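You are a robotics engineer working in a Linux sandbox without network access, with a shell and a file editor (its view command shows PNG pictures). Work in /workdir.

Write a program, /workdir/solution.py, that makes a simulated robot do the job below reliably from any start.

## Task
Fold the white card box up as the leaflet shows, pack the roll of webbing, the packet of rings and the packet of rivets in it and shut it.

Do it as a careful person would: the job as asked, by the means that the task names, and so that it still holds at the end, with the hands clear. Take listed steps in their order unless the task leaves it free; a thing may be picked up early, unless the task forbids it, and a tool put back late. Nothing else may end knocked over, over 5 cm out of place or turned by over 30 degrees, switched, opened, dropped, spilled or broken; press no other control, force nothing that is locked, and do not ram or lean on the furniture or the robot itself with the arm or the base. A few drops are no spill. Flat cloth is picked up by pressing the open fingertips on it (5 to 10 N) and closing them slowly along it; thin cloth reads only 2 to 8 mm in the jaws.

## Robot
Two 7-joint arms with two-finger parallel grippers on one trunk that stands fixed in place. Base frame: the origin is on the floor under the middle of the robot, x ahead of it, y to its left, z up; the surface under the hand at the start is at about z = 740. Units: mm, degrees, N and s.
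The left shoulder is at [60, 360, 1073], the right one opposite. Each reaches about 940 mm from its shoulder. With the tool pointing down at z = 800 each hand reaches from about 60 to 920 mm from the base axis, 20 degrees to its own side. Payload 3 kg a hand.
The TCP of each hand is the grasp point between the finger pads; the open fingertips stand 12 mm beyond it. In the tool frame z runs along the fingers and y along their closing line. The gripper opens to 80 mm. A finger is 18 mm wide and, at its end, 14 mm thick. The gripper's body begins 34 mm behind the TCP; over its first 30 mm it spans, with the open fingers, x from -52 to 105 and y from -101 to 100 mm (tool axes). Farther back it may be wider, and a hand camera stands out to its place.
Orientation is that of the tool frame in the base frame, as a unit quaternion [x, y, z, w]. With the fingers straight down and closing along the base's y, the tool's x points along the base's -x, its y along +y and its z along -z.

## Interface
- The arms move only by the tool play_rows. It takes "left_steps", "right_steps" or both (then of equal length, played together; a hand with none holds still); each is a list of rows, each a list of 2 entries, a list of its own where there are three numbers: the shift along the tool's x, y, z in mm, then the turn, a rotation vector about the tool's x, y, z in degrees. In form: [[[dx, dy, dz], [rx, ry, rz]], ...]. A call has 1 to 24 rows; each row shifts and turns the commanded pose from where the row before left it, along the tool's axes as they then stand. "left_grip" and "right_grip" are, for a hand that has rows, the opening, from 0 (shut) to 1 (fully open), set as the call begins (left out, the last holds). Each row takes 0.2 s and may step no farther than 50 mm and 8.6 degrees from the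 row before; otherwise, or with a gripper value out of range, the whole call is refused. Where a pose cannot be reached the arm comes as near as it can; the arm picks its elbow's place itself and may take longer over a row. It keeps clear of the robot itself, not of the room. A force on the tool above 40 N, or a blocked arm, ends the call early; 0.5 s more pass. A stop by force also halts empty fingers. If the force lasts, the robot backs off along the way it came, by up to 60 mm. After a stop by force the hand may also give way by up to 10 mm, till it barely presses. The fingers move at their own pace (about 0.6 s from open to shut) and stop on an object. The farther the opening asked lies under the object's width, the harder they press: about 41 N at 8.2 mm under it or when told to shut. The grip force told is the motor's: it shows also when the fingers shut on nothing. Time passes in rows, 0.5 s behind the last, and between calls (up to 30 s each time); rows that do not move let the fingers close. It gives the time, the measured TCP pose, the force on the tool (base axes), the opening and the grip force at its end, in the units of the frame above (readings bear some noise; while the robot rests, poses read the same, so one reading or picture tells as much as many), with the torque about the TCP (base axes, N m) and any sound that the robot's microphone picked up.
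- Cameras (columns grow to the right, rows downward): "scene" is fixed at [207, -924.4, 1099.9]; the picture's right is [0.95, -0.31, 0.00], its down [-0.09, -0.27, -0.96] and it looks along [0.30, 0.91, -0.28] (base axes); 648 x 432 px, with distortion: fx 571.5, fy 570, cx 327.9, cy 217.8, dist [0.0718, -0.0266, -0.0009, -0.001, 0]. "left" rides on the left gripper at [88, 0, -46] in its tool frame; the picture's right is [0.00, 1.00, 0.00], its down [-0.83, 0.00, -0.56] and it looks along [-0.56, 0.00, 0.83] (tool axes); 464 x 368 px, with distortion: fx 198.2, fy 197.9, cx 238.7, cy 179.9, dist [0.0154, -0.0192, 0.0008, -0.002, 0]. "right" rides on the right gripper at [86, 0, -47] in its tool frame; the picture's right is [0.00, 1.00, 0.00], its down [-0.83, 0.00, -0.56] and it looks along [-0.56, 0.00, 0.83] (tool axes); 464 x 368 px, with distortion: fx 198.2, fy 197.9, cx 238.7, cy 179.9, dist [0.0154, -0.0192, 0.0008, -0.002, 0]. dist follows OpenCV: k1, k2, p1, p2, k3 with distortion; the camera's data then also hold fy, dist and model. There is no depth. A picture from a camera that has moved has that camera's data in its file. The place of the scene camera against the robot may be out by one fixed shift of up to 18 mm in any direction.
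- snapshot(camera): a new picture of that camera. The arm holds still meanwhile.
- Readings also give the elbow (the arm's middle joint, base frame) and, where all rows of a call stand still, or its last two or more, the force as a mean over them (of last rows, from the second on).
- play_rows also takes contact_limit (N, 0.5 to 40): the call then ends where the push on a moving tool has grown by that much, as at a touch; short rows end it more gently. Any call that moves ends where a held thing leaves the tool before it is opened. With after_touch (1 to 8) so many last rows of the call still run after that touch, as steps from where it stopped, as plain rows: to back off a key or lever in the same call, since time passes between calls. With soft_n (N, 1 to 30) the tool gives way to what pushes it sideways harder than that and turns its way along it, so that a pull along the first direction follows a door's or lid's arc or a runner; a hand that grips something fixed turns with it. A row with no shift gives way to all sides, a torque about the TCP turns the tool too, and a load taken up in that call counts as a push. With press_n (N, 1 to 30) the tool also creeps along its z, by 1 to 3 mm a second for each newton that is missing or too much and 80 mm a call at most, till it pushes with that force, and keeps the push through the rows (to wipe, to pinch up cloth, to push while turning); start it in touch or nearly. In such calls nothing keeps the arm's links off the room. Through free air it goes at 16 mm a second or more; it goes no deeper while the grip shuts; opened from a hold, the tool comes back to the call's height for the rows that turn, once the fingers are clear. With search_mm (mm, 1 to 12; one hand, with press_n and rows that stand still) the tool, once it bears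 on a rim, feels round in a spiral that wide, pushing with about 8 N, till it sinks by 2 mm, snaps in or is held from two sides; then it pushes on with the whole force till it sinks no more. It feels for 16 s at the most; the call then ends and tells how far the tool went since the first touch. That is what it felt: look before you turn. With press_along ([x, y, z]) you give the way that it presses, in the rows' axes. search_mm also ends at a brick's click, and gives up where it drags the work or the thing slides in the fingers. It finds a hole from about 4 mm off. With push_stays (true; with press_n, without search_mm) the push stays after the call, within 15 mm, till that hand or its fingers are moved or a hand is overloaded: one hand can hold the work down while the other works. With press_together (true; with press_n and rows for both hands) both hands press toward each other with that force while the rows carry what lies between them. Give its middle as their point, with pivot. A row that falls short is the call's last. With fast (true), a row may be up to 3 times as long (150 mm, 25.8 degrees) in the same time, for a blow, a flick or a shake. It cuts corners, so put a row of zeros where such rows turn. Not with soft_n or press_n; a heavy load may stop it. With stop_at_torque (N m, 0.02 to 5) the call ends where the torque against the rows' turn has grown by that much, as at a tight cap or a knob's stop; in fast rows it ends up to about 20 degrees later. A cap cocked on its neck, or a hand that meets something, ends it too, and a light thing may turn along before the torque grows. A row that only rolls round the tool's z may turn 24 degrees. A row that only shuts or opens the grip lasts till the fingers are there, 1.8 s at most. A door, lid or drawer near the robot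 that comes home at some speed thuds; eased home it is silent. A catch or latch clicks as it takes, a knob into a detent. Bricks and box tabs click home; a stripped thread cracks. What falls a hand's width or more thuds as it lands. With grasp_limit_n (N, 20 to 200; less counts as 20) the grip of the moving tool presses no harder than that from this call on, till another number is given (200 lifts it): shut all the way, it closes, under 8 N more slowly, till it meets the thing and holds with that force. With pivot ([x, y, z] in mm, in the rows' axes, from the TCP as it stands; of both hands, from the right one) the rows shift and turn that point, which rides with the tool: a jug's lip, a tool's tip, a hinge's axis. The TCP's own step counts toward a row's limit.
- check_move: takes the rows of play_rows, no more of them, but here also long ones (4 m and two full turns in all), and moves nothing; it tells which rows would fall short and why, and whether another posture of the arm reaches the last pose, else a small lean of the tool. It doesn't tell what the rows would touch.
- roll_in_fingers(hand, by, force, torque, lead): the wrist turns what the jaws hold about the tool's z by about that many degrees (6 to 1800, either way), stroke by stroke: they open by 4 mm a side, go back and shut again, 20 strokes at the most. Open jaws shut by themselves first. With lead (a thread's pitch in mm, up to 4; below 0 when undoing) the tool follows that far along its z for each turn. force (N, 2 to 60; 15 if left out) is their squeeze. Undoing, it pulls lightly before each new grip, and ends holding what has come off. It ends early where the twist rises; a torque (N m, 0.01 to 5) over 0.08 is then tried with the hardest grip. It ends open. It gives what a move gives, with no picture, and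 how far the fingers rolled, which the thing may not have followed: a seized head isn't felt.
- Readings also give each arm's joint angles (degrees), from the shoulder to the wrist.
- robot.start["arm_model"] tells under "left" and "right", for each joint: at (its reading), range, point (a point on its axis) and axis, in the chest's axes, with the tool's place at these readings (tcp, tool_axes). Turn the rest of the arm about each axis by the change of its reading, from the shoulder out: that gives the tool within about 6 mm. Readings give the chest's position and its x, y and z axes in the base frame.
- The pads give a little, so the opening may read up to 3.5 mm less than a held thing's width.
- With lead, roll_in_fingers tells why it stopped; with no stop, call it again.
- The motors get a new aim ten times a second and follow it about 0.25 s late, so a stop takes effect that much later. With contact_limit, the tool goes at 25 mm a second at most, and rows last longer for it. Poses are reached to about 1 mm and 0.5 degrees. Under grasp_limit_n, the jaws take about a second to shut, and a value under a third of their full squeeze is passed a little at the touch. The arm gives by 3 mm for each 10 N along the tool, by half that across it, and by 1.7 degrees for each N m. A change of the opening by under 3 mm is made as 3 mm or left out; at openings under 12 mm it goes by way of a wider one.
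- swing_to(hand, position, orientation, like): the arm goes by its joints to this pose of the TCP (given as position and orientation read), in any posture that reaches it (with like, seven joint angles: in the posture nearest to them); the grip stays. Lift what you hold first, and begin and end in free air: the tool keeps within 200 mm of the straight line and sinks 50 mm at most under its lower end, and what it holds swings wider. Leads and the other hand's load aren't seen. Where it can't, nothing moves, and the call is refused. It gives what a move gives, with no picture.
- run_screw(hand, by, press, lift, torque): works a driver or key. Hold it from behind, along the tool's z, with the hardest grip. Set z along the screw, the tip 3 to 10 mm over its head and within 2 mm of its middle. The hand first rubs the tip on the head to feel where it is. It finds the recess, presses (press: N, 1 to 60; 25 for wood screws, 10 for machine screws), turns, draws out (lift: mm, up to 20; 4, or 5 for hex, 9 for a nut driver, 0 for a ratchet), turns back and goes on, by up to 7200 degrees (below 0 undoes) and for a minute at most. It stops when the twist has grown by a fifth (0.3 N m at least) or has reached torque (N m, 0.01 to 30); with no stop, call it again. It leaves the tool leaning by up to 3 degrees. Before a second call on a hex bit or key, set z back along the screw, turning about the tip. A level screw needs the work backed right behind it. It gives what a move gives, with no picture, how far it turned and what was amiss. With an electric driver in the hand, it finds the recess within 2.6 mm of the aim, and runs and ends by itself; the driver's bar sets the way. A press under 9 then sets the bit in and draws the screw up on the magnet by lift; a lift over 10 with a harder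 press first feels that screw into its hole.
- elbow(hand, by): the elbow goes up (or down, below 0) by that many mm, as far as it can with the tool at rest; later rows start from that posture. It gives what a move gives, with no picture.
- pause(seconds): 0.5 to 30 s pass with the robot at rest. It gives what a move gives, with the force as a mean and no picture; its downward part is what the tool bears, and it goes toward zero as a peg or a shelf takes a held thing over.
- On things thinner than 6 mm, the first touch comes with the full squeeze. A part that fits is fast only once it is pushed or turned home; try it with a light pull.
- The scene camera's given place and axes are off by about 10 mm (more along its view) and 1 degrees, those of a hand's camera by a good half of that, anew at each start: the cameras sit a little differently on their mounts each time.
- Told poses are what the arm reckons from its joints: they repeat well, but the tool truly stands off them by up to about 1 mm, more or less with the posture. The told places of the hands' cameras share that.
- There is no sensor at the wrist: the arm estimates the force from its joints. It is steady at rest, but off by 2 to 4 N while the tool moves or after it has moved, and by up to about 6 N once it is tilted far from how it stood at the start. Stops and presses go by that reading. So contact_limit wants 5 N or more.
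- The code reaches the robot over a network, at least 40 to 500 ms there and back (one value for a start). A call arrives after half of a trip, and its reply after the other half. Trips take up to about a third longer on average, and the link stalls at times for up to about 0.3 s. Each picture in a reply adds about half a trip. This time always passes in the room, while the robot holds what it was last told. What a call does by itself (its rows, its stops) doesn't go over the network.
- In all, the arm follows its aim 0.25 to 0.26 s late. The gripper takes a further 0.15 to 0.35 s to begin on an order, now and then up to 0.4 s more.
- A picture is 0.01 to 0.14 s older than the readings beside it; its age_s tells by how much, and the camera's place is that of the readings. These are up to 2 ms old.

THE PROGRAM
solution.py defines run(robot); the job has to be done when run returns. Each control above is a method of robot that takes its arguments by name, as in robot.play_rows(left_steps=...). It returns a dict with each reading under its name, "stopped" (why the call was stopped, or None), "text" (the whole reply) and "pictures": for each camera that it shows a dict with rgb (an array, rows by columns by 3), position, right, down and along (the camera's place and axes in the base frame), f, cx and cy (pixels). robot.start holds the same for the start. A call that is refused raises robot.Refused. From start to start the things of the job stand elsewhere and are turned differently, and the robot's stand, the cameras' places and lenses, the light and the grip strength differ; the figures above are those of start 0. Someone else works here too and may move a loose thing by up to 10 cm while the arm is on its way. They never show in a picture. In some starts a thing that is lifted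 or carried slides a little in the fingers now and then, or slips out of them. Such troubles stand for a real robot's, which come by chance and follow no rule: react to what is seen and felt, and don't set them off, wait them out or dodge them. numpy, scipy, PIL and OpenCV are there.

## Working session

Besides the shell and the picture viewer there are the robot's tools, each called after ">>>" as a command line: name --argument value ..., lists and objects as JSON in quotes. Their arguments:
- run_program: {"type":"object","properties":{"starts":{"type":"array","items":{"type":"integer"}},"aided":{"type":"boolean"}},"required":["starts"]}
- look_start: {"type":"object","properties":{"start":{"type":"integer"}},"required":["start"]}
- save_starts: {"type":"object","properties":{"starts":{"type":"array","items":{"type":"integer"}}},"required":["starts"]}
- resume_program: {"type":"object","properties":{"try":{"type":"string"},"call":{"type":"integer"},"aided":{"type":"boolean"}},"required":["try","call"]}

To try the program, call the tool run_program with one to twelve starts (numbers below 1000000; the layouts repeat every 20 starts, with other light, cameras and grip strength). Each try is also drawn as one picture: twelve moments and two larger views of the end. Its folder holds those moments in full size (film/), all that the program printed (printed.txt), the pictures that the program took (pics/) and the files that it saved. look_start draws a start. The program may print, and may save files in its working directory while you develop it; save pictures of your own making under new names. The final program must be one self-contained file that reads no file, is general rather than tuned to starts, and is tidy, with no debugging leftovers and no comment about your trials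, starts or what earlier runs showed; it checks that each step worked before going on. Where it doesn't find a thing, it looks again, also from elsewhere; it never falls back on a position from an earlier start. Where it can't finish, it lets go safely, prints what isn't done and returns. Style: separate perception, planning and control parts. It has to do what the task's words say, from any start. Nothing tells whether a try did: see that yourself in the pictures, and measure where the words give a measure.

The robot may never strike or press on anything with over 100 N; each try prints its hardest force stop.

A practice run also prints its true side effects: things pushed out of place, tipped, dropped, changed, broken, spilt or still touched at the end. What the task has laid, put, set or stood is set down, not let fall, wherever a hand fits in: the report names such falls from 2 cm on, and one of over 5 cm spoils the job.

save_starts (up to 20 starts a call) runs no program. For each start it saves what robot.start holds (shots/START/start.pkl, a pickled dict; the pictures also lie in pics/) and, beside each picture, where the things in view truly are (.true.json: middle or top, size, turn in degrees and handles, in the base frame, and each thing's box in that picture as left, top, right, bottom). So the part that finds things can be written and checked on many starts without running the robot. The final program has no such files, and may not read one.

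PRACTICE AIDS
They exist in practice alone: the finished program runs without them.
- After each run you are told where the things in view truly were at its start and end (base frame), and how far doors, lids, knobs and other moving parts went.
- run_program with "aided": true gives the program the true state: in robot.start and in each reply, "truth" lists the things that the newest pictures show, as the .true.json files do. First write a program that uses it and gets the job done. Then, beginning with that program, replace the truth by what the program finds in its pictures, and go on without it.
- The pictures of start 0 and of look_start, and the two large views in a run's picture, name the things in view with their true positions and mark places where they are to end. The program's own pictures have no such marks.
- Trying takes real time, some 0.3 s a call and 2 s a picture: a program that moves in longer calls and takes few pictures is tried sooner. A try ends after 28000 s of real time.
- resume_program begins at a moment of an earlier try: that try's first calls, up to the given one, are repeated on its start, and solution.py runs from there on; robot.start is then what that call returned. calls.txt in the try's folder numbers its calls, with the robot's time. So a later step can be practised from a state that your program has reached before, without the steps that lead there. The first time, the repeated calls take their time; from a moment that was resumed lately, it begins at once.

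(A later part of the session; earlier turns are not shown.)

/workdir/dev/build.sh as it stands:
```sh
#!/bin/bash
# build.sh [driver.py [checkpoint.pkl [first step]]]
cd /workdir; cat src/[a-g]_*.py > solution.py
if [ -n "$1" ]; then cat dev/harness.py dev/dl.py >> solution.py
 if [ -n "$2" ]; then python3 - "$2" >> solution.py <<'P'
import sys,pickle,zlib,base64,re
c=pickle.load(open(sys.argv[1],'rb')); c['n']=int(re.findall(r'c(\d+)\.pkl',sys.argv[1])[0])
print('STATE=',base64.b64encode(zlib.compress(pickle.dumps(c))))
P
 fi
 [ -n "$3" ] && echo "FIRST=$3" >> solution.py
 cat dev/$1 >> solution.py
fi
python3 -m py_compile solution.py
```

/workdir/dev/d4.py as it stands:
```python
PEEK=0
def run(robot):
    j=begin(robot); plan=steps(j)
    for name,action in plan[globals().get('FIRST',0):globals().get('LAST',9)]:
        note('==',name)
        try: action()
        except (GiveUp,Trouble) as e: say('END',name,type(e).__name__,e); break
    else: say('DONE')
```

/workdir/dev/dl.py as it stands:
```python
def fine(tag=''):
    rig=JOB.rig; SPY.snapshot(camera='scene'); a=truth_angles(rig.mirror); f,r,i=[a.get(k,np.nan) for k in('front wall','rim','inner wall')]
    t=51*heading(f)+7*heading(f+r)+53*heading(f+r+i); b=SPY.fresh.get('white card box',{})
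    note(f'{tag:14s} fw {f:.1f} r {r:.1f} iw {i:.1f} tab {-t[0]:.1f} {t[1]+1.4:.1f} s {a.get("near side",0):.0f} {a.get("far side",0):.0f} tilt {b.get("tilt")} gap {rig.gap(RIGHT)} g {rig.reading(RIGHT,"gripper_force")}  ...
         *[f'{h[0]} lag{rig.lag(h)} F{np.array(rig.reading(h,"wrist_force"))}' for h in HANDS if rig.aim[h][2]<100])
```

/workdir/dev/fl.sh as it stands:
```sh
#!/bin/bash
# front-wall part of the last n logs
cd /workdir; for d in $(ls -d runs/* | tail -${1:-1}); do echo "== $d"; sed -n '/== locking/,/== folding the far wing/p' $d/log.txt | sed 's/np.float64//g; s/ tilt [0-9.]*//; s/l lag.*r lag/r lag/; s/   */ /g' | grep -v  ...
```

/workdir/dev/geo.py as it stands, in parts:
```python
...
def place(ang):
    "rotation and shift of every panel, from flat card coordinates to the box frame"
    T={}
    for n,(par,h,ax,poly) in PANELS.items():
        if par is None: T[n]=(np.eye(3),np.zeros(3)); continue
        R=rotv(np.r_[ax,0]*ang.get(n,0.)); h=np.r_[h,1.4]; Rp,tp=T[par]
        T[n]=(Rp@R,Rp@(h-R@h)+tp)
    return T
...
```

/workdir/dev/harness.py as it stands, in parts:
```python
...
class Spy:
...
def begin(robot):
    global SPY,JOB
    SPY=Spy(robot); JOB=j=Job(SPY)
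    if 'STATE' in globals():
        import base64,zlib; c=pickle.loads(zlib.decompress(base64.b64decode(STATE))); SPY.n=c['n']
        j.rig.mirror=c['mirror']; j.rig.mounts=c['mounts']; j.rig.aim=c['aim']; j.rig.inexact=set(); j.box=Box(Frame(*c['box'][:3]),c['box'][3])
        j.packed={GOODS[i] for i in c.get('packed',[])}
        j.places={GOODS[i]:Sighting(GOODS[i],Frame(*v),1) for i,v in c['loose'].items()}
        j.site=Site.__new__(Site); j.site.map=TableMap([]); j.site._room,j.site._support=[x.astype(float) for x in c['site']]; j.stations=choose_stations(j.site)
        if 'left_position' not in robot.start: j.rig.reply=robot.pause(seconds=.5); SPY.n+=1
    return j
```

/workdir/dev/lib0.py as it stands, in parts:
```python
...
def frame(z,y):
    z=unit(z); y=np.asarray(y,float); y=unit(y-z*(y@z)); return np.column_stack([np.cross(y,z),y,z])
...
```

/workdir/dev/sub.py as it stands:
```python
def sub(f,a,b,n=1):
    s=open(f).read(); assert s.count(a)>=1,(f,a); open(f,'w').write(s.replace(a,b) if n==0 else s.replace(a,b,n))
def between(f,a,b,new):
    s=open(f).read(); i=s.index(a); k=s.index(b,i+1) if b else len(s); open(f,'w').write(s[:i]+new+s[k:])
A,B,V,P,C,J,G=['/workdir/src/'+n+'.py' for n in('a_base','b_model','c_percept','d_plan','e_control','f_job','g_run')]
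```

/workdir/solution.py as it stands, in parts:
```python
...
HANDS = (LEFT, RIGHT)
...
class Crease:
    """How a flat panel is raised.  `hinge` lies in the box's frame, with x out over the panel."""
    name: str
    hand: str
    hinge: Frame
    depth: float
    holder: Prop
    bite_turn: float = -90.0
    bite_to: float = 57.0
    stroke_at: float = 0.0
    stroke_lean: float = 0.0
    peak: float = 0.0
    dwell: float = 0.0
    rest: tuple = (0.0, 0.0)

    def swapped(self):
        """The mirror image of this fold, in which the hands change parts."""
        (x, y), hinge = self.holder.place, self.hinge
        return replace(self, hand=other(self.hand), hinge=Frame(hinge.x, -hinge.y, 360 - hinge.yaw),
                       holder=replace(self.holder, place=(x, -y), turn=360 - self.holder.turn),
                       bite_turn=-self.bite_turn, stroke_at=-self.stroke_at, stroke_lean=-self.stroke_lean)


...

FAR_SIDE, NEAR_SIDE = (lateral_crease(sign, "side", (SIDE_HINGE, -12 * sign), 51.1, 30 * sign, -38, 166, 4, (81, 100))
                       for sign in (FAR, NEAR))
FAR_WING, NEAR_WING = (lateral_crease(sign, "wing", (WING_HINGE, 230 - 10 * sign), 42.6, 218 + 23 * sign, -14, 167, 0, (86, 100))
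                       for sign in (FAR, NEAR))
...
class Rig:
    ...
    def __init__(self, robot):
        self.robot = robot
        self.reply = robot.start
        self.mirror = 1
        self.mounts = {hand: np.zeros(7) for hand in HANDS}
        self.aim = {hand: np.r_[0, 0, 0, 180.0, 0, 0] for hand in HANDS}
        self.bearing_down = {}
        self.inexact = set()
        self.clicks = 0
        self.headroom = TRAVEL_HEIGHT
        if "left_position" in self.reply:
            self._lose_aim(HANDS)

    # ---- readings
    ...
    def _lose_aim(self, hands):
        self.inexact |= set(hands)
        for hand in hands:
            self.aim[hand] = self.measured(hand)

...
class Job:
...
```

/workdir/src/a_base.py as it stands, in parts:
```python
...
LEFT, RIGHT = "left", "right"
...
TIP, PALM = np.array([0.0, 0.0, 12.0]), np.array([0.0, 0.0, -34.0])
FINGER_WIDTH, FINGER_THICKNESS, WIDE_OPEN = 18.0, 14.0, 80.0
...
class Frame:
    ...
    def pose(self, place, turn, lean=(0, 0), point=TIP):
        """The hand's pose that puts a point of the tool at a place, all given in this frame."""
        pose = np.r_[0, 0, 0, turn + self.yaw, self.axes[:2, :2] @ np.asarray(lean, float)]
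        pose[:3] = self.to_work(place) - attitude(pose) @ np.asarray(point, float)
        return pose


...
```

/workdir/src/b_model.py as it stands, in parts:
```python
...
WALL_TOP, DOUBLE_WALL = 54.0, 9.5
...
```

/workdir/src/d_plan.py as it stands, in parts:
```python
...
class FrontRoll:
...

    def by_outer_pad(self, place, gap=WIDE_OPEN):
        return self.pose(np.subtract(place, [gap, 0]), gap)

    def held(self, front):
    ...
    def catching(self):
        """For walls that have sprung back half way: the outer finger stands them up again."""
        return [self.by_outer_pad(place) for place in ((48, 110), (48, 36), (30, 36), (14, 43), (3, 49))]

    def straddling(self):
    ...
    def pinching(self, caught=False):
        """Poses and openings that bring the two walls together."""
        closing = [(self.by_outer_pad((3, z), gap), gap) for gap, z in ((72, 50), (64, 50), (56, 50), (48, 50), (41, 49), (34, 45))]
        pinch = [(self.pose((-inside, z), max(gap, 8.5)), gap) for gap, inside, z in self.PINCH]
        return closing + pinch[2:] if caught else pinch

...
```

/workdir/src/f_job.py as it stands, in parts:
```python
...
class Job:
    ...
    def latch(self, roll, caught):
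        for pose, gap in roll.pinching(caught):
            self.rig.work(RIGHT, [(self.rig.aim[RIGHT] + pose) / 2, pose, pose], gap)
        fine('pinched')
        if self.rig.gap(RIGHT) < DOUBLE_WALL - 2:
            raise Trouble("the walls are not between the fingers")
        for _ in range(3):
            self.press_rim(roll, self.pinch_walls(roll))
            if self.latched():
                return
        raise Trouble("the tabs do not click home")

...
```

```bash
cd /workdir/dev; cat > e_catch.py <<'E'
from sub import *
sub(P,'''    def by_outer_pad(self, place, gap=WIDE_OPEN):
        return self.pose(np.subtract(place, [gap, 0]), gap)
''','''    def by_outer_pad(self, place, gap=WIDE_OPEN, lean=0.0):
        return self.frame.pose([place[0], 0, place[1]], -90, (lean, 0), [0, -gap / 2, TIP[2]])
''')
sub(P,'''        """For walls that have sprung back half way: the outer finger stands them up again."""
        return [self.by_outer_pad(place) for place in ((48, 110), (48, 36), (30, 36), (14, 43), (3, 49))]
''','''        """For walls that have sprung back half way: the outer finger stands them up, the inner one stays over them."""
        return [self.by_outer_pad(place, lean=15) for place in ((48, 110), (48, 36), (30, 36), (14, 43), (3, 49))]
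''')
sub(P,'''        closing = [(self.by_outer_pad((3, z), gap), gap) for gap, z in ((72, 50), (64, 50), (56, 50), (48, 50), (41, 49), (34, 45))]
''','''        closing = [(self.by_outer_pad((3, z), gap, lean), gap)
                   for gap, z, lean in ((70, 50, 15), (60, 50, 15), (52, 50, 15), (46, 50, 11), (41, 49, 4), (34, 45, 0))]
''')
sub(J,'''        if self.rig.gap(RIGHT) < DOUBLE_WALL - 2:
''','''        if not DOUBLE_WALL - 2 < self.rig.gap(RIGHT) < 2.5 * DOUBLE_WALL:
''')
E
python3 e_catch.py; cd ..; awk '$1>=622 && $1<=632' runs/103_start6/trace.txt | cut -c1-200; bash dev/build.sh d4.py runs/103_start4/c234.pkl 8
```

```text
622 swing_to straighten/_swing | l p[480 360 212] q[  1 -11  -1 151   0  40   0] e[ 81 361 659] | r p[ 479 -360  212] q[  1 -11  -1 151   0  40   0] e[  81 -361  659]
623 play_rows bear_down/travel | l p[480 360 212] q[  1 -11  -1 151   0  40   0] e[ 81 361 659] | r p[ 409 -197   69] q[  28   10   -7  154   95   32 -152] e[ 186 -305  629]
624 play_rows bear_down/work | l p[480 360 212] q[  1 -11  -1 151   0  40   0] e[ 81 361 659] | r p[ 409 -197   65] q[  28   11   -7  154   95   32 -153] e[ 190 -303  627]
625 play_rows lay_lid_over/travel | l p[459 214  57] q[  30   17  -14  145   72   36 -147] e[218 292 611] | r p[ 409 -197   65] q[  28   11   -7  154   95   32 -153] e[ 190 -303  627]
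626 play_rows lay_lid_over/work | l p[448 116 157] q[  37    2   -9  147   59   34 -120] e[143 314 646] | r p[ 410 -198   65] q[  28   11   -7  154   95   32 -152] e[ 190 -304  627]
627 play_rows lay_lid_over/work | l p[446 101 167] q[  38    1   -8  146   57   33 -116] e[137 315 647] | r p[ 410 -199   66] q[  28   11   -7  154   94   32 -152] e[ 188 -305  628]
628 play_rows lay_lid_over/work | l p[446 102 167] q[  38    1   -8  146   57   33 -116] e[137 315 647] | r p[ 410 -198   66] q[  28   11   -7  154   94   32 -152] e[ 189 -304  628]
629 play_rows lay_lid_over/work | l p[429 -33 140] q[ 52  14  -5 135  37  24 -83] e[162 242 620] | r p[ 410 -198   66] q[  28   11   -7  154   94   32 -152] e[ 189 -304  628]
630 play_rows lay_lid_over/work | l p[424 -78 120] q[ 57  21  -7 128  26  25 -69] e[171 207 600] | r p[ 410 -198   66] q[  28   11   -7  154   95   33 -153] e[ 190 -305  628]
631 play_rows lay_lid_over/work | l p[424 -79 117] q[ 57  21  -7 128  27  25 -69] e[171 206 598] | r p[ 405 -226   74] q[  27    7   -8  156   86   28 -146] e[ 174 -315  636]
632 play_rows lay_lid_over/work | l p[422 -92  92] q[ 57  26  -5 125  28  23 -70] e[181 188 583] | r p[ 405 -226   74] q[  27    7   -8  156   86   28 -146] e[ 174 -315  636]
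```

>>> resume_program --try "103_start4" --call 234 --aided true

```text
start 4: the program ran to its end; ended at 695 s after 56 calls; force stops 1, the hardest at 40 N; side effects: none; picture: runs/107_start4/film.png
truly, at the start (base frame, mm): white card box middle [475.0, 110.0, 741.0], turned 157.0 degrees; roll of webbing middle [356.0, -367.0, 750.0], turned 50.0 degrees; white card box inside top [474.0, 108.0, 743.0], turned 157.0 degrees; packet of rings middle [470.0, -269.0, 750.0], turned 89.0 degrees; packet of rivets middle [663.0, 385.0, 750.0], turned 170.0 degrees; white card box front wall middle [518.0, 213.0, 741.0], turned to -0.0 degrees (shut 90.0, open 0.0); white card box wall top middle [530.0, 240.0, 741.0], turned to -0.0 degrees (shut 90.0, open 0.0); white card box right front ear middle [411.0, 259.0, 741.0], turned to -0.0 degrees (shut 90.0, open 0.0); white card box inner wall middle [541.0, 266.0, 741.0], turned to -0.0 degrees (shut 90.0, open 0.0); white card box right side middle [367.0, 155.0, 741.0], turned to 0.0 degrees (shut 90.0, open 0.0); white card box left front ear middle [626.0, 168.0, 741.0], turned to -0.0 degrees (shut 90.0, open 0.0); white card box left side middle [583.0, 64.0, 741.0], turned to 0.0 degrees (shut 90.0, open 0.0); white card box back wall middle [431.0, 6.0, 741.0], turned to -0.0 degrees (shut 90.0, open 0.0); white card box right back ear middle [324.0, 52.0, 741.0], turned to 0.0 degrees (shut 90.0, open 0.0); white card box left lid wing middle [487.0, -137.0, 741.0], turned to 0.0 degrees (shut 90.0, open 0.0); white card box left back ear middle [539.0, -39.0, 741.0], turned to 0.0 degrees (shut 90.0, open 0.0)
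truly, at the end (base frame, mm): white card box middle [460.0, 104.0, 742.0], turned -169.0 degrees; roll of webbing middle [356.0, -367.0, 750.0], turned 50.0 degrees; white card box inside top [460.0, 102.0, 743.0], turned -169.0 degrees; packet of rings middle [476.0, -353.0, 750.0], turned 89.0 degrees; packet of rivets middle [663.0, 385.0, 750.0], turned 170.0 degrees; white card box wall top middle [444.0, 186.0, 793.0], turned to 84.3 degrees (shut 90.0, open 0.0); white card box left side middle [550.0, 121.0, 767.0], turned to 89.1 degrees (shut 90.0, open 0.0); white card box inner wall middle [445.0, 182.0, 768.0], turned to 94.9 degrees (shut 90.0, open 0.0); white card box front wall middle [443.0, 189.0, 767.0], turned to 89.5 degrees (shut 90.0, open 0.0); white card box left back ear middle [537.0, 33.0, 767.0], turned to 89.1 degrees (shut 90.0, open 0.0); white card box lid flap middle [520.0, -212.0, 742.0], turned to 0.0 degrees (shut 90.0, open 0.0); white card box right side middle [369.0, 87.0, 767.0], turned to 89.1 degrees (shut 90.0, open 0.0); white card box right back ear middle [413.0, 9.0, 767.0], turned to 88.0 degrees (shut 90.0, open 0.0); white card box back wall middle [481.0, -6.0, 742.0], turned to -0.0 degrees (shut 90.0, open 0.0); white card box right lid wing middle [396.0, -135.0, 742.0], turned to 0.2 degrees (shut 90.0, open 0.0); white card box lid middle [501.0, -112.0, 741.0], turned to 0.0 degrees (shut 90.0, open 0.0)
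truly, parts that move: white card box front wall turns from 90 (shut) to 0 (open) degrees: -0 at the start, -0.1 to 90.6 on the way, 89.5 at the end; white card box wall top turns from 90 (shut) to 0 (open) degrees: -0 at the start, -0.5 to 84.3 on the way, 84.3 at the end; white card box right front ear turns from 90 (shut) to 0 (open) degrees: -0 at the start, -46.8 to 163 on the way, 89.6 at the end; white card box inner wall turns from 90 (shut) to 0 (open) degrees: -0 at the start, -0 to 122.5 on the way, 94.9 at the end; white card box right side turns from 90 (shut) to 0 (open) degrees: 0 at the start, 0 to 153.4 on the way, 89.1 at the end; white card box left front ear turns from 90 (shut) to 0 (open) degrees: -0 at the start, -47 to 165.3 on the way, 89.6 at the end; white card box left side turns from 90 (shut) to 0 (open) degrees: 0 at the start, 0 to 153 on the way, 89.1 at the end; white card box back wall turns from 90 (shut) to 0 (open) degrees: -0 at the start, -0.1 to 5 on the way, -0 at the end
[255] STOP ['roll_front', 'latch', 'work'] stopped in row 3 (left hand): the held thing left the tool; the commanded pose is now the measured one
DONE
```

```bash
cd /workdir; bash dev/fl.sh
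```

```text
== runs/107_start4
[245] rolled fw 85.2 r 29.9 iw 69.6 tab 51.5 54.2 s 88 88 gap 80.0 g 0.0 clicks 0 r lag[-0.2 -0.3 -0.2] F[1.1 2.1 0.7]
[259] pinched fw 90.5 r 57.7 iw 120.9 tab 7.2 3.1 s 88 88 gap 8.8 g 21.4 clicks 0 r lag[0.7 0.7 4.4] F[-2.2 -0.7 9.2]
[263] pinch 8 fw 90.5 r 59.2 iw 120.3 tab 6.5 2.9 s 88 88 gap 9.0 g 19.0 clicks 0 r lag[ 0.8 -0.5 3.2] F[2.9 0.1 7.8]
[268] latch pre fw 90.5 r 60.9 iw 118.7 tab 6.5 2.7 s 88 88 gap 9.0 g 18.5 clicks 0 r lag[ 2.8 0.4 10.5] F[ 2.9 -0.8 25.5]
[270] latch open fw 90.5 r 68.8 iw 108.9 tab 8.7 1.9 s 88 88 gap 11.8 g 1.9 clicks 0 r lag[ 3.1 1.7 10.4] F[ 1.7 -1.6 25. ]
[272] latch shut fw 89.9 r 72.5 iw 107.6 tab 6.6 1.5 s 88 88 gap 9.2 g 7.1 clicks 0 r lag[2.6 0.3 9.1] F[-0.3 0.7 23.7]
[274] latch pre fw 89.8 r 75.7 iw 104.5 tab 6.6 1.2 s 89 89 gap 9.5 g 7.3 clicks 0 r lag[3.1 0.5 9.9] F[ 1.3 0.2 28.2]
[276] latch open fw 90.5 r 84.3 iw 95.2 tab 7.4 0.0 s 89 89 gap 11.5 g 0.0 clicks 2 r lag[ 3.5 1.7 10. ] F[ 1.6 0.3 25.9]
[290] inspect t=694 box 462.0 -104.9 -10.5 err 2.0 -0.9 0.5 | est fw=89 r=80 iw=100 | true r=84 fs=89 ffe=90 iw=95 fw=90 fbe=89 nfe=90 ns=89 nbe=88
```

```bash
cd /workdir; ls view pics sites | head -60
```

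```text
pics:

sites:
0.pkl
1.pkl
10.pkl
11.pkl
12.pkl
13.pkl
14.pkl
15.pkl
16.pkl
17.pkl
18.pkl
19.pkl
2.pkl
3.pkl
4.pkl
5.pkl
6.pkl
7.pkl
8.pkl
9.pkl

view:
a.png
b.png
g.png
l.png
leaf.png
left0.png
left1.png
right0.png
right1.png
s0.png
scene0.png
scene1.png
```

View /workdir/view/leaf.png

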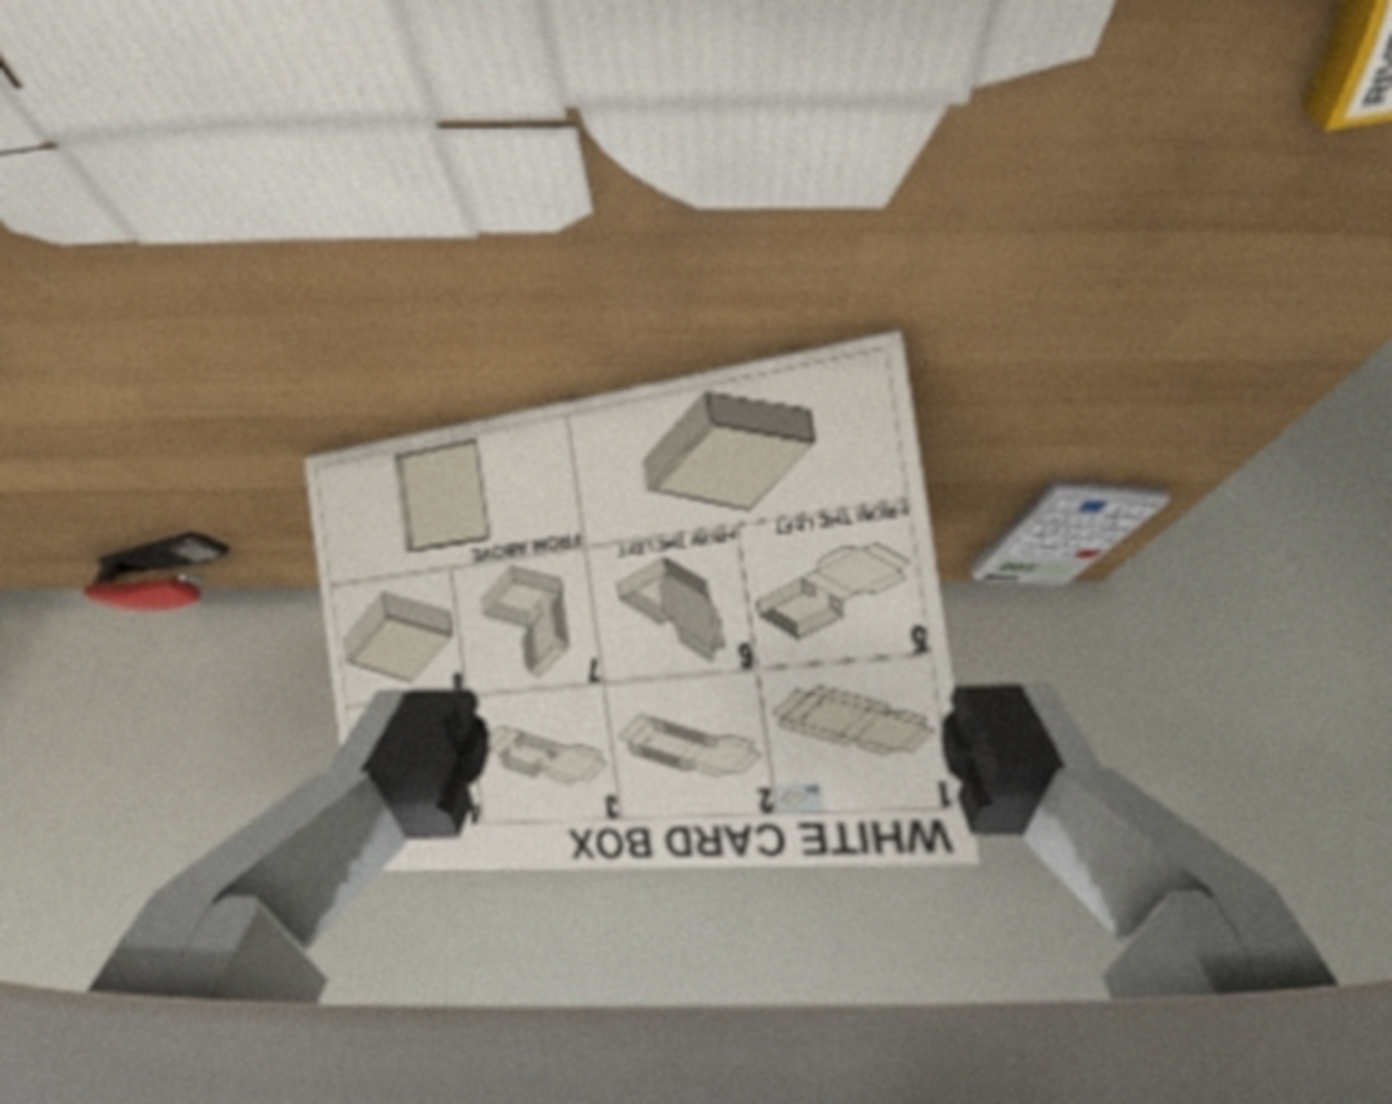

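```bash
cd /workdir; python3 - <<'E'
import sys; sys.path.insert(0,'dev')
from sub import *
sub(C,'''        if "left_position" in self.reply:
            self._lose_aim(HANDS)
''','''        self._lose_aim(HANDS)
''')
sub('/workdir/dev/harness.py','''    SPY=Spy(robot); JOB=j=Job(SPY)
''','''    SPY=Spy(robot)
    if 'left_position' not in robot.start: SPY.start=robot.pause(seconds=.5)
    JOB=j=Job(SPY)
''')
sub('/workdir/dev/harness.py','''j.rig.reply=robot.pause(seconds=.5); SPY.n+=1''','''SPY.n+=1''')
sub('/workdir/dev/build.sh','''fi
python3 -m py_compile''','''else grep -v -E '^ *(note|peek|fine)\\(' solution.py > s.tmp; mv s.tmp solution.py
fi
python3 -m py_compile''')
E
bash dev/build.sh; wc solution.py; grep -n -E 'note\(|peek|fine\(' solution.py; python3 -m pyflakes solution.py 2>&1 | head; python3 - <<'E'
import ast,re,collections
s=open('/workdir/solution.py').read(); t=ast.parse(s)
names=collections.Counter(re.findall(r'[A-Za-z_]\w*',s))
defs=set()
for n in ast.walk(t):
    if isinstance(n,(ast.FunctionDef,ast.ClassDef)): defs.add(n.name)
    if isinstance(n,ast.Name) and isinstance(n.ctx,ast.Store): defs.add(n.id)
    if isinstance(n,ast.Attribute) and isinstance(n.ctx,ast.Store): defs.add(n.attr)
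    if isinstance(n,ast.arg): defs.add(n.arg)
print([d for d in defs if names[d]<2])
print(max(map(len,s.splitlines())), sum(len(l)>125 for l in s.splitlines()))
E
```

```text
 2060 10664 93052 solution.py
python3.13: No module named pyflakes
['most', 'run']
136 15
```

```bash
cd /workdir; for d in runs/099_* runs/101_* runs/103_*; do echo $d $(grep -o -E 'est (fwg|nwg|fp|ns|fs)=[0-9]+ *[a-z=0-9 -]*\| true.*' $d/log.txt | sed -E 's/est ([a-z]+)=([0-9]+).*true.*\b\1=([0-9]+).*/\1 \2(\3)/' | tr '\n' ' '); done; grep -n "rest" src/d_plan.py src/f_job.py | grep -v -e 'def rest' -e 'self.rest' -e nearest
```

```text
runs/099_start0 ns 92(92) fs 91(92) fs 89(89) fs 87(87) est ns=89 nfe=88 | true nfe=89 est ns=89 nbe=89 | true nbe=89 fwg 85(85) fwg 95(96) nwg 86(86) nwg 92(93) fp 75(77)
runs/099_start1 ns 91(92) fs 91(92) fs 87(88) est fs=86 fbe=87 | true fbe=87 est ns=88 nfe=87 | true nfe=89 est ns=87 nbe=90 | true nbe=89 fwg 85(86) fwg 92(92) nwg 86(87) nwg 93(94) fp 75(76)
runs/099_start10 ns 92(92) fs 91(92) fs 87(88) est fs=87 fbe=88 | true fbe=88 est ns=89 nfe=87 | true nfe=88 est ns=89 nbe=88 | true nbe=87
runs/099_start16 ns 92(92) fs 91(91) fs 87(87) est fs=87 fbe=88 | true fbe=87 est ns=88 nfe=86 | true nfe=88 est ns=89 nbe=88 | true nbe=86 fwg 84(84) fwg 93(93) nwg 86(86) nwg 92(93) fp 74(74)
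runs/099_start2 ns 91(92) fs 91(92) fs 87(88) est fs=86 fbe=89 | true fbe=88 ns 88(88) est ns=88 nbe=87 | true nbe=87 fwg 84(84) fwg 93(94) nwg 84(85) nwg 93(94) fp 72(75) fp 79(81)
runs/099_start3 ns 91(92) fs 91(92) fs 87(88) est fs=87 fbe=89 | true fbe=88 ns 88(88) est ns=89 nbe=90 | true nbe=89 fwg 85(85) fwg 92(93) nwg 86(86) fp 76(76)
runs/099_start8 ns 91(92) fs 91(92) fs 87(88) est fs=87 fbe=89 | true fbe=88 ns 88(88) est ns=89 nbe=89 | true nbe=88
runs/099_start9 ns 92(92) fs 91(92) fs 87(87) est fs=88 fbe=89 | true fbe=88 est ns=90 nfe=87 | true nfe=88 est ns=89 nbe=90 | true nbe=89 fwg 85(86) fwg 92(93) nwg 86(87) fp 76(76)
runs/101_start11 ns 88(89) fs 88(89) fs 86(86) est fs=86 fbe=87 | true fbe=87 est ns=87 nfe=87 | true nfe=87 ns 86(86) fwg 84(84) fwg 93(94) nwg 85(86) nwg 91(92) fp 75(75)
runs/101_start12 ns 89(89) fs 88(89) fs 86(86) est fs=85 fbe=89 | true fbe=88 ns 86(86) est ns=87 nbe=90 | true nbe=89 fwg 84(85) fwg 93(94) nwg 84(85) nwg 94(95) fp 74(75)
runs/101_start14 ns 89(90) fs 89(89) fs 86(86) est fs=86 fbe=87 | true fbe=87 ns 87(87) est ns=87 nbe=90 | true nbe=89 fwg 85(85) fwg 93(94) nwg 86(87) nwg 92(93) fp 77(76)
runs/101_start15 ns 88(89) fs 89(89) fs 87(87) est fs=87 fbe=90 | true fbe=87 est ns=88 nfe=85 | true nfe=87 est ns=87 nbe=89 | true nbe=86 fwg 85(85) fwg 94(94) nwg 85(85) nwg 93(94) fp 74(75)
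runs/101_start17 ns 89(89) fs 88(89) fs 86(87) est fs=86 fbe=88 | true fbe=87 ns 87(87) est ns=87 nbe=90 | true nbe=89 fwg 85(86) fwg 94(95) nwg 85(86) nwg 92(93) fp 76(77)
runs/101_start18 ns 89(89) fs 89(89) fs 86(87) est fs=86 fbe=88 | true fbe=88 ns 86(86) est ns=87 nbe=86 | true nbe=86 fwg 86(85) fwg 92(92) nwg 86(86) nwg 93(94) fp 77(77)
runs/101_start8 ns 89(89) fs 89(89) fs 87(87) est fs=86 fbe=87 | true fbe=86 ns 87(87) est ns=86 nbe=89 | true nbe=88 fwg 84(85) fwg 94(95) nwg 84(85) nwg 94(95) fp 76(76)
runs/101_start9 ns 89(89) fs 89(89) fs 87(87) est fs=87 fbe=88 | true fbe=87 est ns=88 nfe=87 | true nfe=88 est ns=87 nbe=90 | true nbe=89 fwg 85(86) fwg 92(93) nwg 86(86) nwg 92(93) fp 76(76)
runs/103_start10 ns 88(89) fs 89(89) fs 87(87) est fs=86 fbe=88 | true fbe=87 est ns=87 nfe=87 | true nfe=87 est ns=86 nbe=88 | true nbe=87 fwg 85(84) fwg 93(93) nwg 84(86) nwg 94(95) fp 73(75)
runs/103_start13 ns 88(89) fs 89(89) fs 86(86) est fs=86 fbe=89 | true fbe=88 ns 86(87) est ns=86 nbe=87 | true nbe=87 fwg 84(85) fwg 93(93) nwg 84(86) nwg 94(95) fp 74(75)
runs/103_start19 ns 88(88) fs 88(88) est fs=87 ffe=87 | true ffe=88 fs 85(85) est ns=87 nfe=88 | true nfe=88 ns 85(85) fwg 85(85) fwg 93(94) nwg 83(84) nwg 93(94) fp 74(75)
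runs/103_start4 ns 90(90) fs 89(90) fs 86(87) est fs=85 fbe=90 | true fbe=89 ns 87(87) est ns=87 nbe=89 | true nbe=88 fwg 86(86) fwg 92(93) nwg 86(86) nwg 92(93) fp 77(78)
runs/103_start5 ns 89(89) fs 89(89) fs 87(87) est fs=86 fbe=88 | true fbe=88 ns 86(87) est ns=87 nbe=88 | true nbe=87 fwg 84(85)
runs/103_start6 ns 89(89) fs 88(89) fs 85(86) est fs=85 fbe=89 | true fbe=88 ns 87(87) est ns=86 nbe=89 | true nbe=88 fwg 85(85) fwg 93(94) nwg 85(86) nwg 94(95) fp 75(76)
runs/103_start7 ns 89(89) fs 88(88) est fs=86 ffe=85 | true ffe=87 est fs=86 fbe=90 | true fbe=88 ns 87(87) est ns=86 nbe=89 | true nbe=88 fwg 84(84) fwg 93(94) nwg 83(84) nwg 93(94) fp 74(75)
runs/103_start9 ns 89(89) fs 89(89) fs 87(87) est fs=87 fbe=89 | true fbe=88 ns 87(87) est ns=87 nbe=87 | true nbe=86 fwg 85(85) fwg 92(92) nwg 86(86) nwg 92(93) fp 77(76)
src/d_plan.py:328:    rest: tuple = (0.0, 0.0)
src/d_plan.py:338:def lateral_crease(sign, name, hinge, depth, holder_y, stroke_at, peak, dwell, rest):
src/d_plan.py:344:                  holder, stroke_at=stroke_at, stroke_lean=-12, peak=peak, dwell=dwell, rest=rest)
src/d_plan.py:351:FLAP = Crease("flap", LEFT, Frame(0, FLAP_HINGE, 90), TUCK_DEPTH, Prop((0, 165), 270), bite_turn=90, peak=148, rest=(72, 85))
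src/f_job.py:105:        if hand in rig.inexact or not np.allclose(rig.aim[hand], rest_pose(hand)):
src/f_job.py:108:                rig.travel(hand, rest_pose(hand))
src/f_job.py:398:        name, (least, most) = crease.name, crease.rest
```

```bash
cd /workdir/dev; cat > e_rest.py <<'E'
from sub import *
sub(P,'''    rest: tuple = (0.0, 0.0)
''','''    least: float = 0.0
''')
sub(P,'peak, dwell, rest):','peak, dwell, least):')
sub(P,'dwell=dwell, rest=rest)','dwell=dwell, least=least)')
sub(P,'166, 4, (81, 100))','166, 4, 81)')
sub(P,'167, 0, (86, 100))','167, 0, 86)')
sub(P,'rest=(72, 85))','least=72)')
sub(P,'''    """How a flat panel is raised.  `hinge` lies in the box's frame, with x out over the panel."""''','''    """How a flat panel is raised: bent to `peak`, it has to stay at `least` or more.

    `hinge` lies in the box's frame, with x out over the panel.
    """''')
sub(J,'name, (least, most) = crease.name, crease.rest','name, least = crease.name, crease.least')
E
python3 e_rest.py; cd ..; bash dev/build.sh; cp solution.py dev/final_0100.py
```

```text
(no output)
```

>>> run_program --starts '[100,101,102,103,104,105,106,107,108,109]'

```text
start 100: the program ran to its end; ended at 1040 s after 504 calls; force stops 0; side effects: none; picture: runs/108_start100/film.png
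truly, at the start (base frame, mm): white card box middle [493.0, -49.0, 741.0], turned 0.0 degrees; roll of webbing middle [401.0, -391.0, 750.0], turned 9.0 degrees; white card box inside top [493.0, -48.0, 743.0], turned 0.0 degrees; packet of rings middle [683.0, -334.0, 750.0], turned 109.0 degrees; packet of rivets middle [546.0, 404.0, 750.0], turned -165.0 degrees; white card box lid middle [493.0, 170.0, 741.0], turned to 0.0 degrees (shut 90.0, open 0.0); white card box back wall middle [493.0, 63.0, 741.0], turned to -0.0 degrees (shut 90.0, open 0.0); white card box right lid wing middle [600.0, 173.0, 741.0], turned to 0.0 degrees (shut 90.0, open 0.0); white card box right back ear middle [610.0, 62.0, 741.0], turned to 0.0 degrees (shut 90.0, open 0.0); white card box lid flap middle [494.0, 272.0, 741.0], turned to 0.0 degrees (shut 90.0, open 0.0); white card box left lid wing middle [386.0, 173.0, 741.0], turned to 0.0 degrees (shut 90.0, open 0.0); white card box inner wall middle [492.0, -219.0, 741.0], turned to -0.0 degrees (shut 90.0, open 0.0); white card box left back ear middle [376.0, 63.0, 741.0], turned to 0.0 degrees (shut 90.0, open 0.0); white card box right front ear middle [610.0, -162.0, 741.0], turned to -0.0 degrees (shut 90.0, open 0.0); white card box wall top middle [492.0, -191.0, 741.0], turned to -0.0 degrees (shut 90.0, open 0.0); white card box front wall middle [493.0, -162.0, 741.0], turned to -0.0 degrees (shut 90.0, open 0.0)
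truly, at the end (base frame, mm): white card box middle [466.0, -107.0, 741.0], turned -12.0 degrees; white card box inside top [466.0, -105.0, 743.0], turned -12.0 degrees; packet of rings middle [477.0, -57.0, 753.0], turned -12.0 degrees; packet of rivets middle [498.0, -137.0, 753.0], turned 168.0 degrees; white card box wall top middle [448.0, -189.0, 793.0], turned to 83.1 degrees (shut 90.0, open 0.0); white card box front wall middle [447.0, -192.0, 767.0], turned to 89.5 degrees (shut 90.0, open 0.0); white card box inner wall middle [449.0, -185.0, 768.0], turned to 96.0 degrees (shut 90.0, open 0.0); white card box lid flap middle [450.0, -180.0, 770.0], turned to 86.7 degrees (shut 90.0, open 0.0); white card box lid middle [467.0, -100.0, 792.0], turned to 93.0 degrees (shut 90.0, open 0.0); white card box right side middle [556.0, -127.0, 767.0], turned to 89.5 degrees (shut 90.0, open 0.0); white card box right lid wing middle [550.0, -121.0, 772.0], turned to 94.0 degrees (shut 90.0, open 0.0); white card box left lid wing middle [383.0, -85.0, 772.0], turned to 94.4 degrees (shut 90.0, open 0.0); white card box left side middle [376.0, -87.0, 767.0], turned to 89.6 degrees (shut 90.0, open 0.0); suitcase wheel middle [550.0, -645.0, 746.0], turned -90.0 degrees; axle pin middle [460.0, -670.0, 766.0], turned -90.0 degrees; white card box right back ear middle [545.0, -39.0, 767.0], turned to 89.4 degrees (shut 90.0, open 0.0)
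truly, parts that move: white card box lid turns from 90 (shut) to 0 (open) degrees: 0 at the start, -0.6 to 93 on the way, 93 at the end; white card box back wall turns from 90 (shut) to 0 (open) degrees: -0 at the start, -0.4 to 90.5 on the way, 87.6 at the end; white card box right lid wing turns from 90 (shut) to 0 (open) degrees: 0 at the start, 0 to 169.9 on the way, 94 at the end; white card box right back ear turns from 90 (shut) to 0 (open) degrees: 0 at the start, -52.7 to 163.4 on the way, 89.4 at the end; white card box lid flap turns from 90 (shut) to 0 (open) degrees: 0 at the start, 0 to 146.4 on the way, 86.7 at the end; white card box left lid wing turns from 90 (shut) to 0 (open) degrees: 0 at the start, 0 to 169.8 on the way, 94.4 at the end; white card box inner wall turns from 90 (shut) to 0 (open) degrees: -0 at the start, -0 to 129.9 on the way, 96 at the end; white card box left back ear turns from 90 (shut) to 0 (open) degrees: 0 at the start, -47.7 to 164.4 on the way, 87.4 at the end
The box is folded, packed and shut.

start 101: the program ran to its end; ended at 1201 s after 588 calls; force stops 0; side effects: none; picture: runs/108_start101/film.png
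truly, at the start (base frame, mm): white card box middle [481.0, -182.0, 741.0], turned 4.0 degrees; roll of webbing middle [531.0, -434.0, 750.0], turned -3.0 degrees; white card box inside top [481.0, -180.0, 743.0], turned 4.0 degrees; packet of rings middle [301.0, -443.0, 750.0], turned 101.0 degrees; packet of rivets middle [322.0, 281.0, 750.0], turned 104.0 degrees; white card box lid middle [465.0, 37.0, 741.0], turned to 0.0 degrees (shut 90.0, open 0.0); white card box right lid wing middle [571.0, 48.0, 741.0], turned to 0.0 degrees (shut 90.0, open 0.0); white card box back wall middle [473.0, -70.0, 741.0], turned to -0.0 degrees (shut 90.0, open 0.0); leaflet middle [746.0, 41.0, 873.0], turned -93.0 degrees; white card box right back ear middle [590.0, -62.0, 741.0], turned to 0.0 degrees (shut 90.0, open 0.0); white card box lid flap middle [458.0, 139.0, 741.0], turned to 0.0 degrees (shut 90.0, open 0.0); white card box left lid wing middle [358.0, 32.0, 741.0], turned to 0.0 degrees (shut 90.0, open 0.0); white card box left back ear middle [356.0, -79.0, 741.0], turned to 0.0 degrees (shut 90.0, open 0.0); white card box right side middle [598.0, -174.0, 741.0], turned to 0.0 degrees (shut 90.0, open 0.0); white card box inner wall middle [494.0, -351.0, 741.0], turned to -0.0 degrees (shut 90.0, open 0.0); white card box wall top middle [492.0, -323.0, 741.0], turned to -0.0 degrees (shut 90.0, open 0.0)
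truly, at the end (base frame, mm): white card box middle [435.0, -107.0, 741.0], turned -7.0 degrees; white card box inside top [435.0, -106.0, 743.0], turned -7.0 degrees; packet of rings middle [438.0, -57.0, 753.0], turned -7.0 degrees; packet of rivets middle [473.0, -135.0, 753.0], turned 173.0 degrees; white card box wall top middle [425.0, -190.0, 793.0], turned to 84.1 degrees (shut 90.0, open 0.0); white card box front wall middle [424.0, -194.0, 767.0], turned to 89.5 degrees (shut 90.0, open 0.0); white card box lid flap middle [426.0, -182.0, 774.0], turned to 88.1 degrees (shut 90.0, open 0.0); white card box inner wall middle [425.0, -186.0, 768.0], turned to 95.1 degrees (shut 90.0, open 0.0); white card box right lid wing middle [520.0, -114.0, 774.0], turned to 94.1 degrees (shut 90.0, open 0.0); white card box lid middle [436.0, -100.0, 794.0], turned to 91.5 degrees (shut 90.0, open 0.0); white card box right side middle [526.0, -119.0, 767.0], turned to 89.5 degrees (shut 90.0, open 0.0); white card box left lid wing middle [350.0, -93.0, 774.0], turned to 92.3 degrees (shut 90.0, open 0.0); white card box left side middle [344.0, -96.0, 767.0], turned to 89.6 degrees (shut 90.0, open 0.0); white card box right back ear middle [508.0, -32.0, 767.0], turned to 89.4 degrees (shut 90.0, open 0.0); white card box back wall middle [446.0, -20.0, 767.0], turned to 87.5 degrees (shut 90.0, open 0.0); white card box left back ear middle [383.0, -17.0, 767.0], turned to 89.4 degrees (shut 90.0, open 0.0)
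truly, parts that move: white card box lid turns from 90 (shut) to 0 (open) degrees: 0 at the start, -0.6 to 91.9 on the way, 91.5 at the end; white card box right lid wing turns from 90 (shut) to 0 (open) degrees: 0 at the start, 0 to 169.4 on the way, 94.1 at the end; white card box back wall turns from 90 (shut) to 0 (open) degrees: -0 at the start, -0.1 to 90.5 on the way, 87.5 at the end; white card box right back ear turns from 90 (shut) to 0 (open) degrees: 0 at the start, -53.6 to 163.1 on the way, 89.4 at the end; white card box lid flap turns from 90 (shut) to 0 (open) degrees: 0 at the start, 0 to 150 on the way, 88.1 at the end; white card box left lid wing turns from 90 (shut) to 0 (open) degrees: 0 at the start, 0 to 168.8 on the way, 92.3 at the end; white card box left back ear turns from 90 (shut) to 0 (open) degrees: 0 at the start, -54 to 164.7 on the way, 89.4 at the end; white card box right side turns from 90 (shut) to 0 (open) degrees: 0 at the start, 0 to 153.3 on the way, 89.5 at the end
The box is folded, packed and shut.

start 102: the program ran to its end; ended at 1074 s after 533 calls; force stops 0; side effects: none; picture: runs/108_start102/film.png
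truly, at the start (base frame, mm): white card box middle [535.0, -139.0, 741.0], turned 12.0 degrees; roll of webbing middle [731.0, -374.0, 750.0], turned 117.0 degrees; white card box inside top [535.0, -137.0, 743.0], turned 12.0 degrees; packet of rings middle [555.0, -487.0, 750.0], turned -157.0 degrees; packet of rivets middle [637.0, 241.0, 750.0], turned -74.0 degrees; white card box right back ear middle [627.0, -6.0, 741.0], turned to 0.0 degrees (shut 90.0, open 0.0); white card box right lid wing middle [595.0, 101.0, 741.0], turned to 0.0 degrees (shut 90.0, open 0.0); white card box inner wall middle [569.0, -305.0, 741.0], turned to -0.0 degrees (shut 90.0, open 0.0); white card box wall top middle [564.0, -277.0, 741.0], turned to -0.0 degrees (shut 90.0, open 0.0); white card box back wall middle [513.0, -29.0, 741.0], turned to -0.0 degrees (shut 90.0, open 0.0); white card box lid middle [491.0, 76.0, 741.0], turned to 0.0 degrees (shut 90.0, open 0.0); white card box front wall middle [558.0, -249.0, 741.0], turned to -0.0 degrees (shut 90.0, open 0.0); white card box right side middle [650.0, -115.0, 741.0], turned to 0.0 degrees (shut 90.0, open 0.0); white card box left front ear middle [443.0, -273.0, 741.0], turned to -0.0 degrees (shut 90.0, open 0.0); leaflet middle [879.0, -101.0, 873.0], turned -84.0 degrees; white card box lid flap middle [470.0, 176.0, 741.0], turned to 0.0 degrees (shut 90.0, open 0.0)
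truly, at the end (base frame, mm): white card box middle [497.0, -110.0, 741.0], turned -12.0 degrees; packet of rings middle [508.0, -58.0, 753.0], turned 168.0 degrees; packet of rivets middle [528.0, -141.0, 753.0], turned -12.0 degrees; white card box wall top middle [479.0, -192.0, 793.0], turned to 83.5 degrees (shut 90.0, open 0.0); white card box front wall middle [479.0, -195.0, 767.0], turned to 89.5 degrees (shut 90.0, open 0.0); white card box inner wall middle [480.0, -188.0, 768.0], turned to 95.6 degrees (shut 90.0, open 0.0); white card box lid flap middle [481.0, -184.0, 771.0], turned to 87.1 degrees (shut 90.0, open 0.0); white card box lid middle [498.0, -103.0, 792.0], turned to 92.6 degrees (shut 90.0, open 0.0); white card box right lid wing middle [582.0, -124.0, 772.0], turned to 92.8 degrees (shut 90.0, open 0.0); white card box right side middle [586.0, -129.0, 767.0], turned to 89.5 degrees (shut 90.0, open 0.0); white card box left lid wing middle [414.0, -89.0, 772.0], turned to 94.3 degrees (shut 90.0, open 0.0); white card box left side middle [407.0, -91.0, 767.0], turned to 89.6 degrees (shut 90.0, open 0.0); white card box right back ear middle [576.0, -41.0, 767.0], turned to 89.4 degrees (shut 90.0, open 0.0); white card box back wall middle [515.0, -24.0, 767.0], turned to 87.5 degrees (shut 90.0, open 0.0); white card box left back ear middle [452.0, -15.0, 767.0], turned to 89.4 degrees (shut 90.0, open 0.0); suitcase wheel middle [550.0, -745.0, 746.0], turned -90.0 degrees
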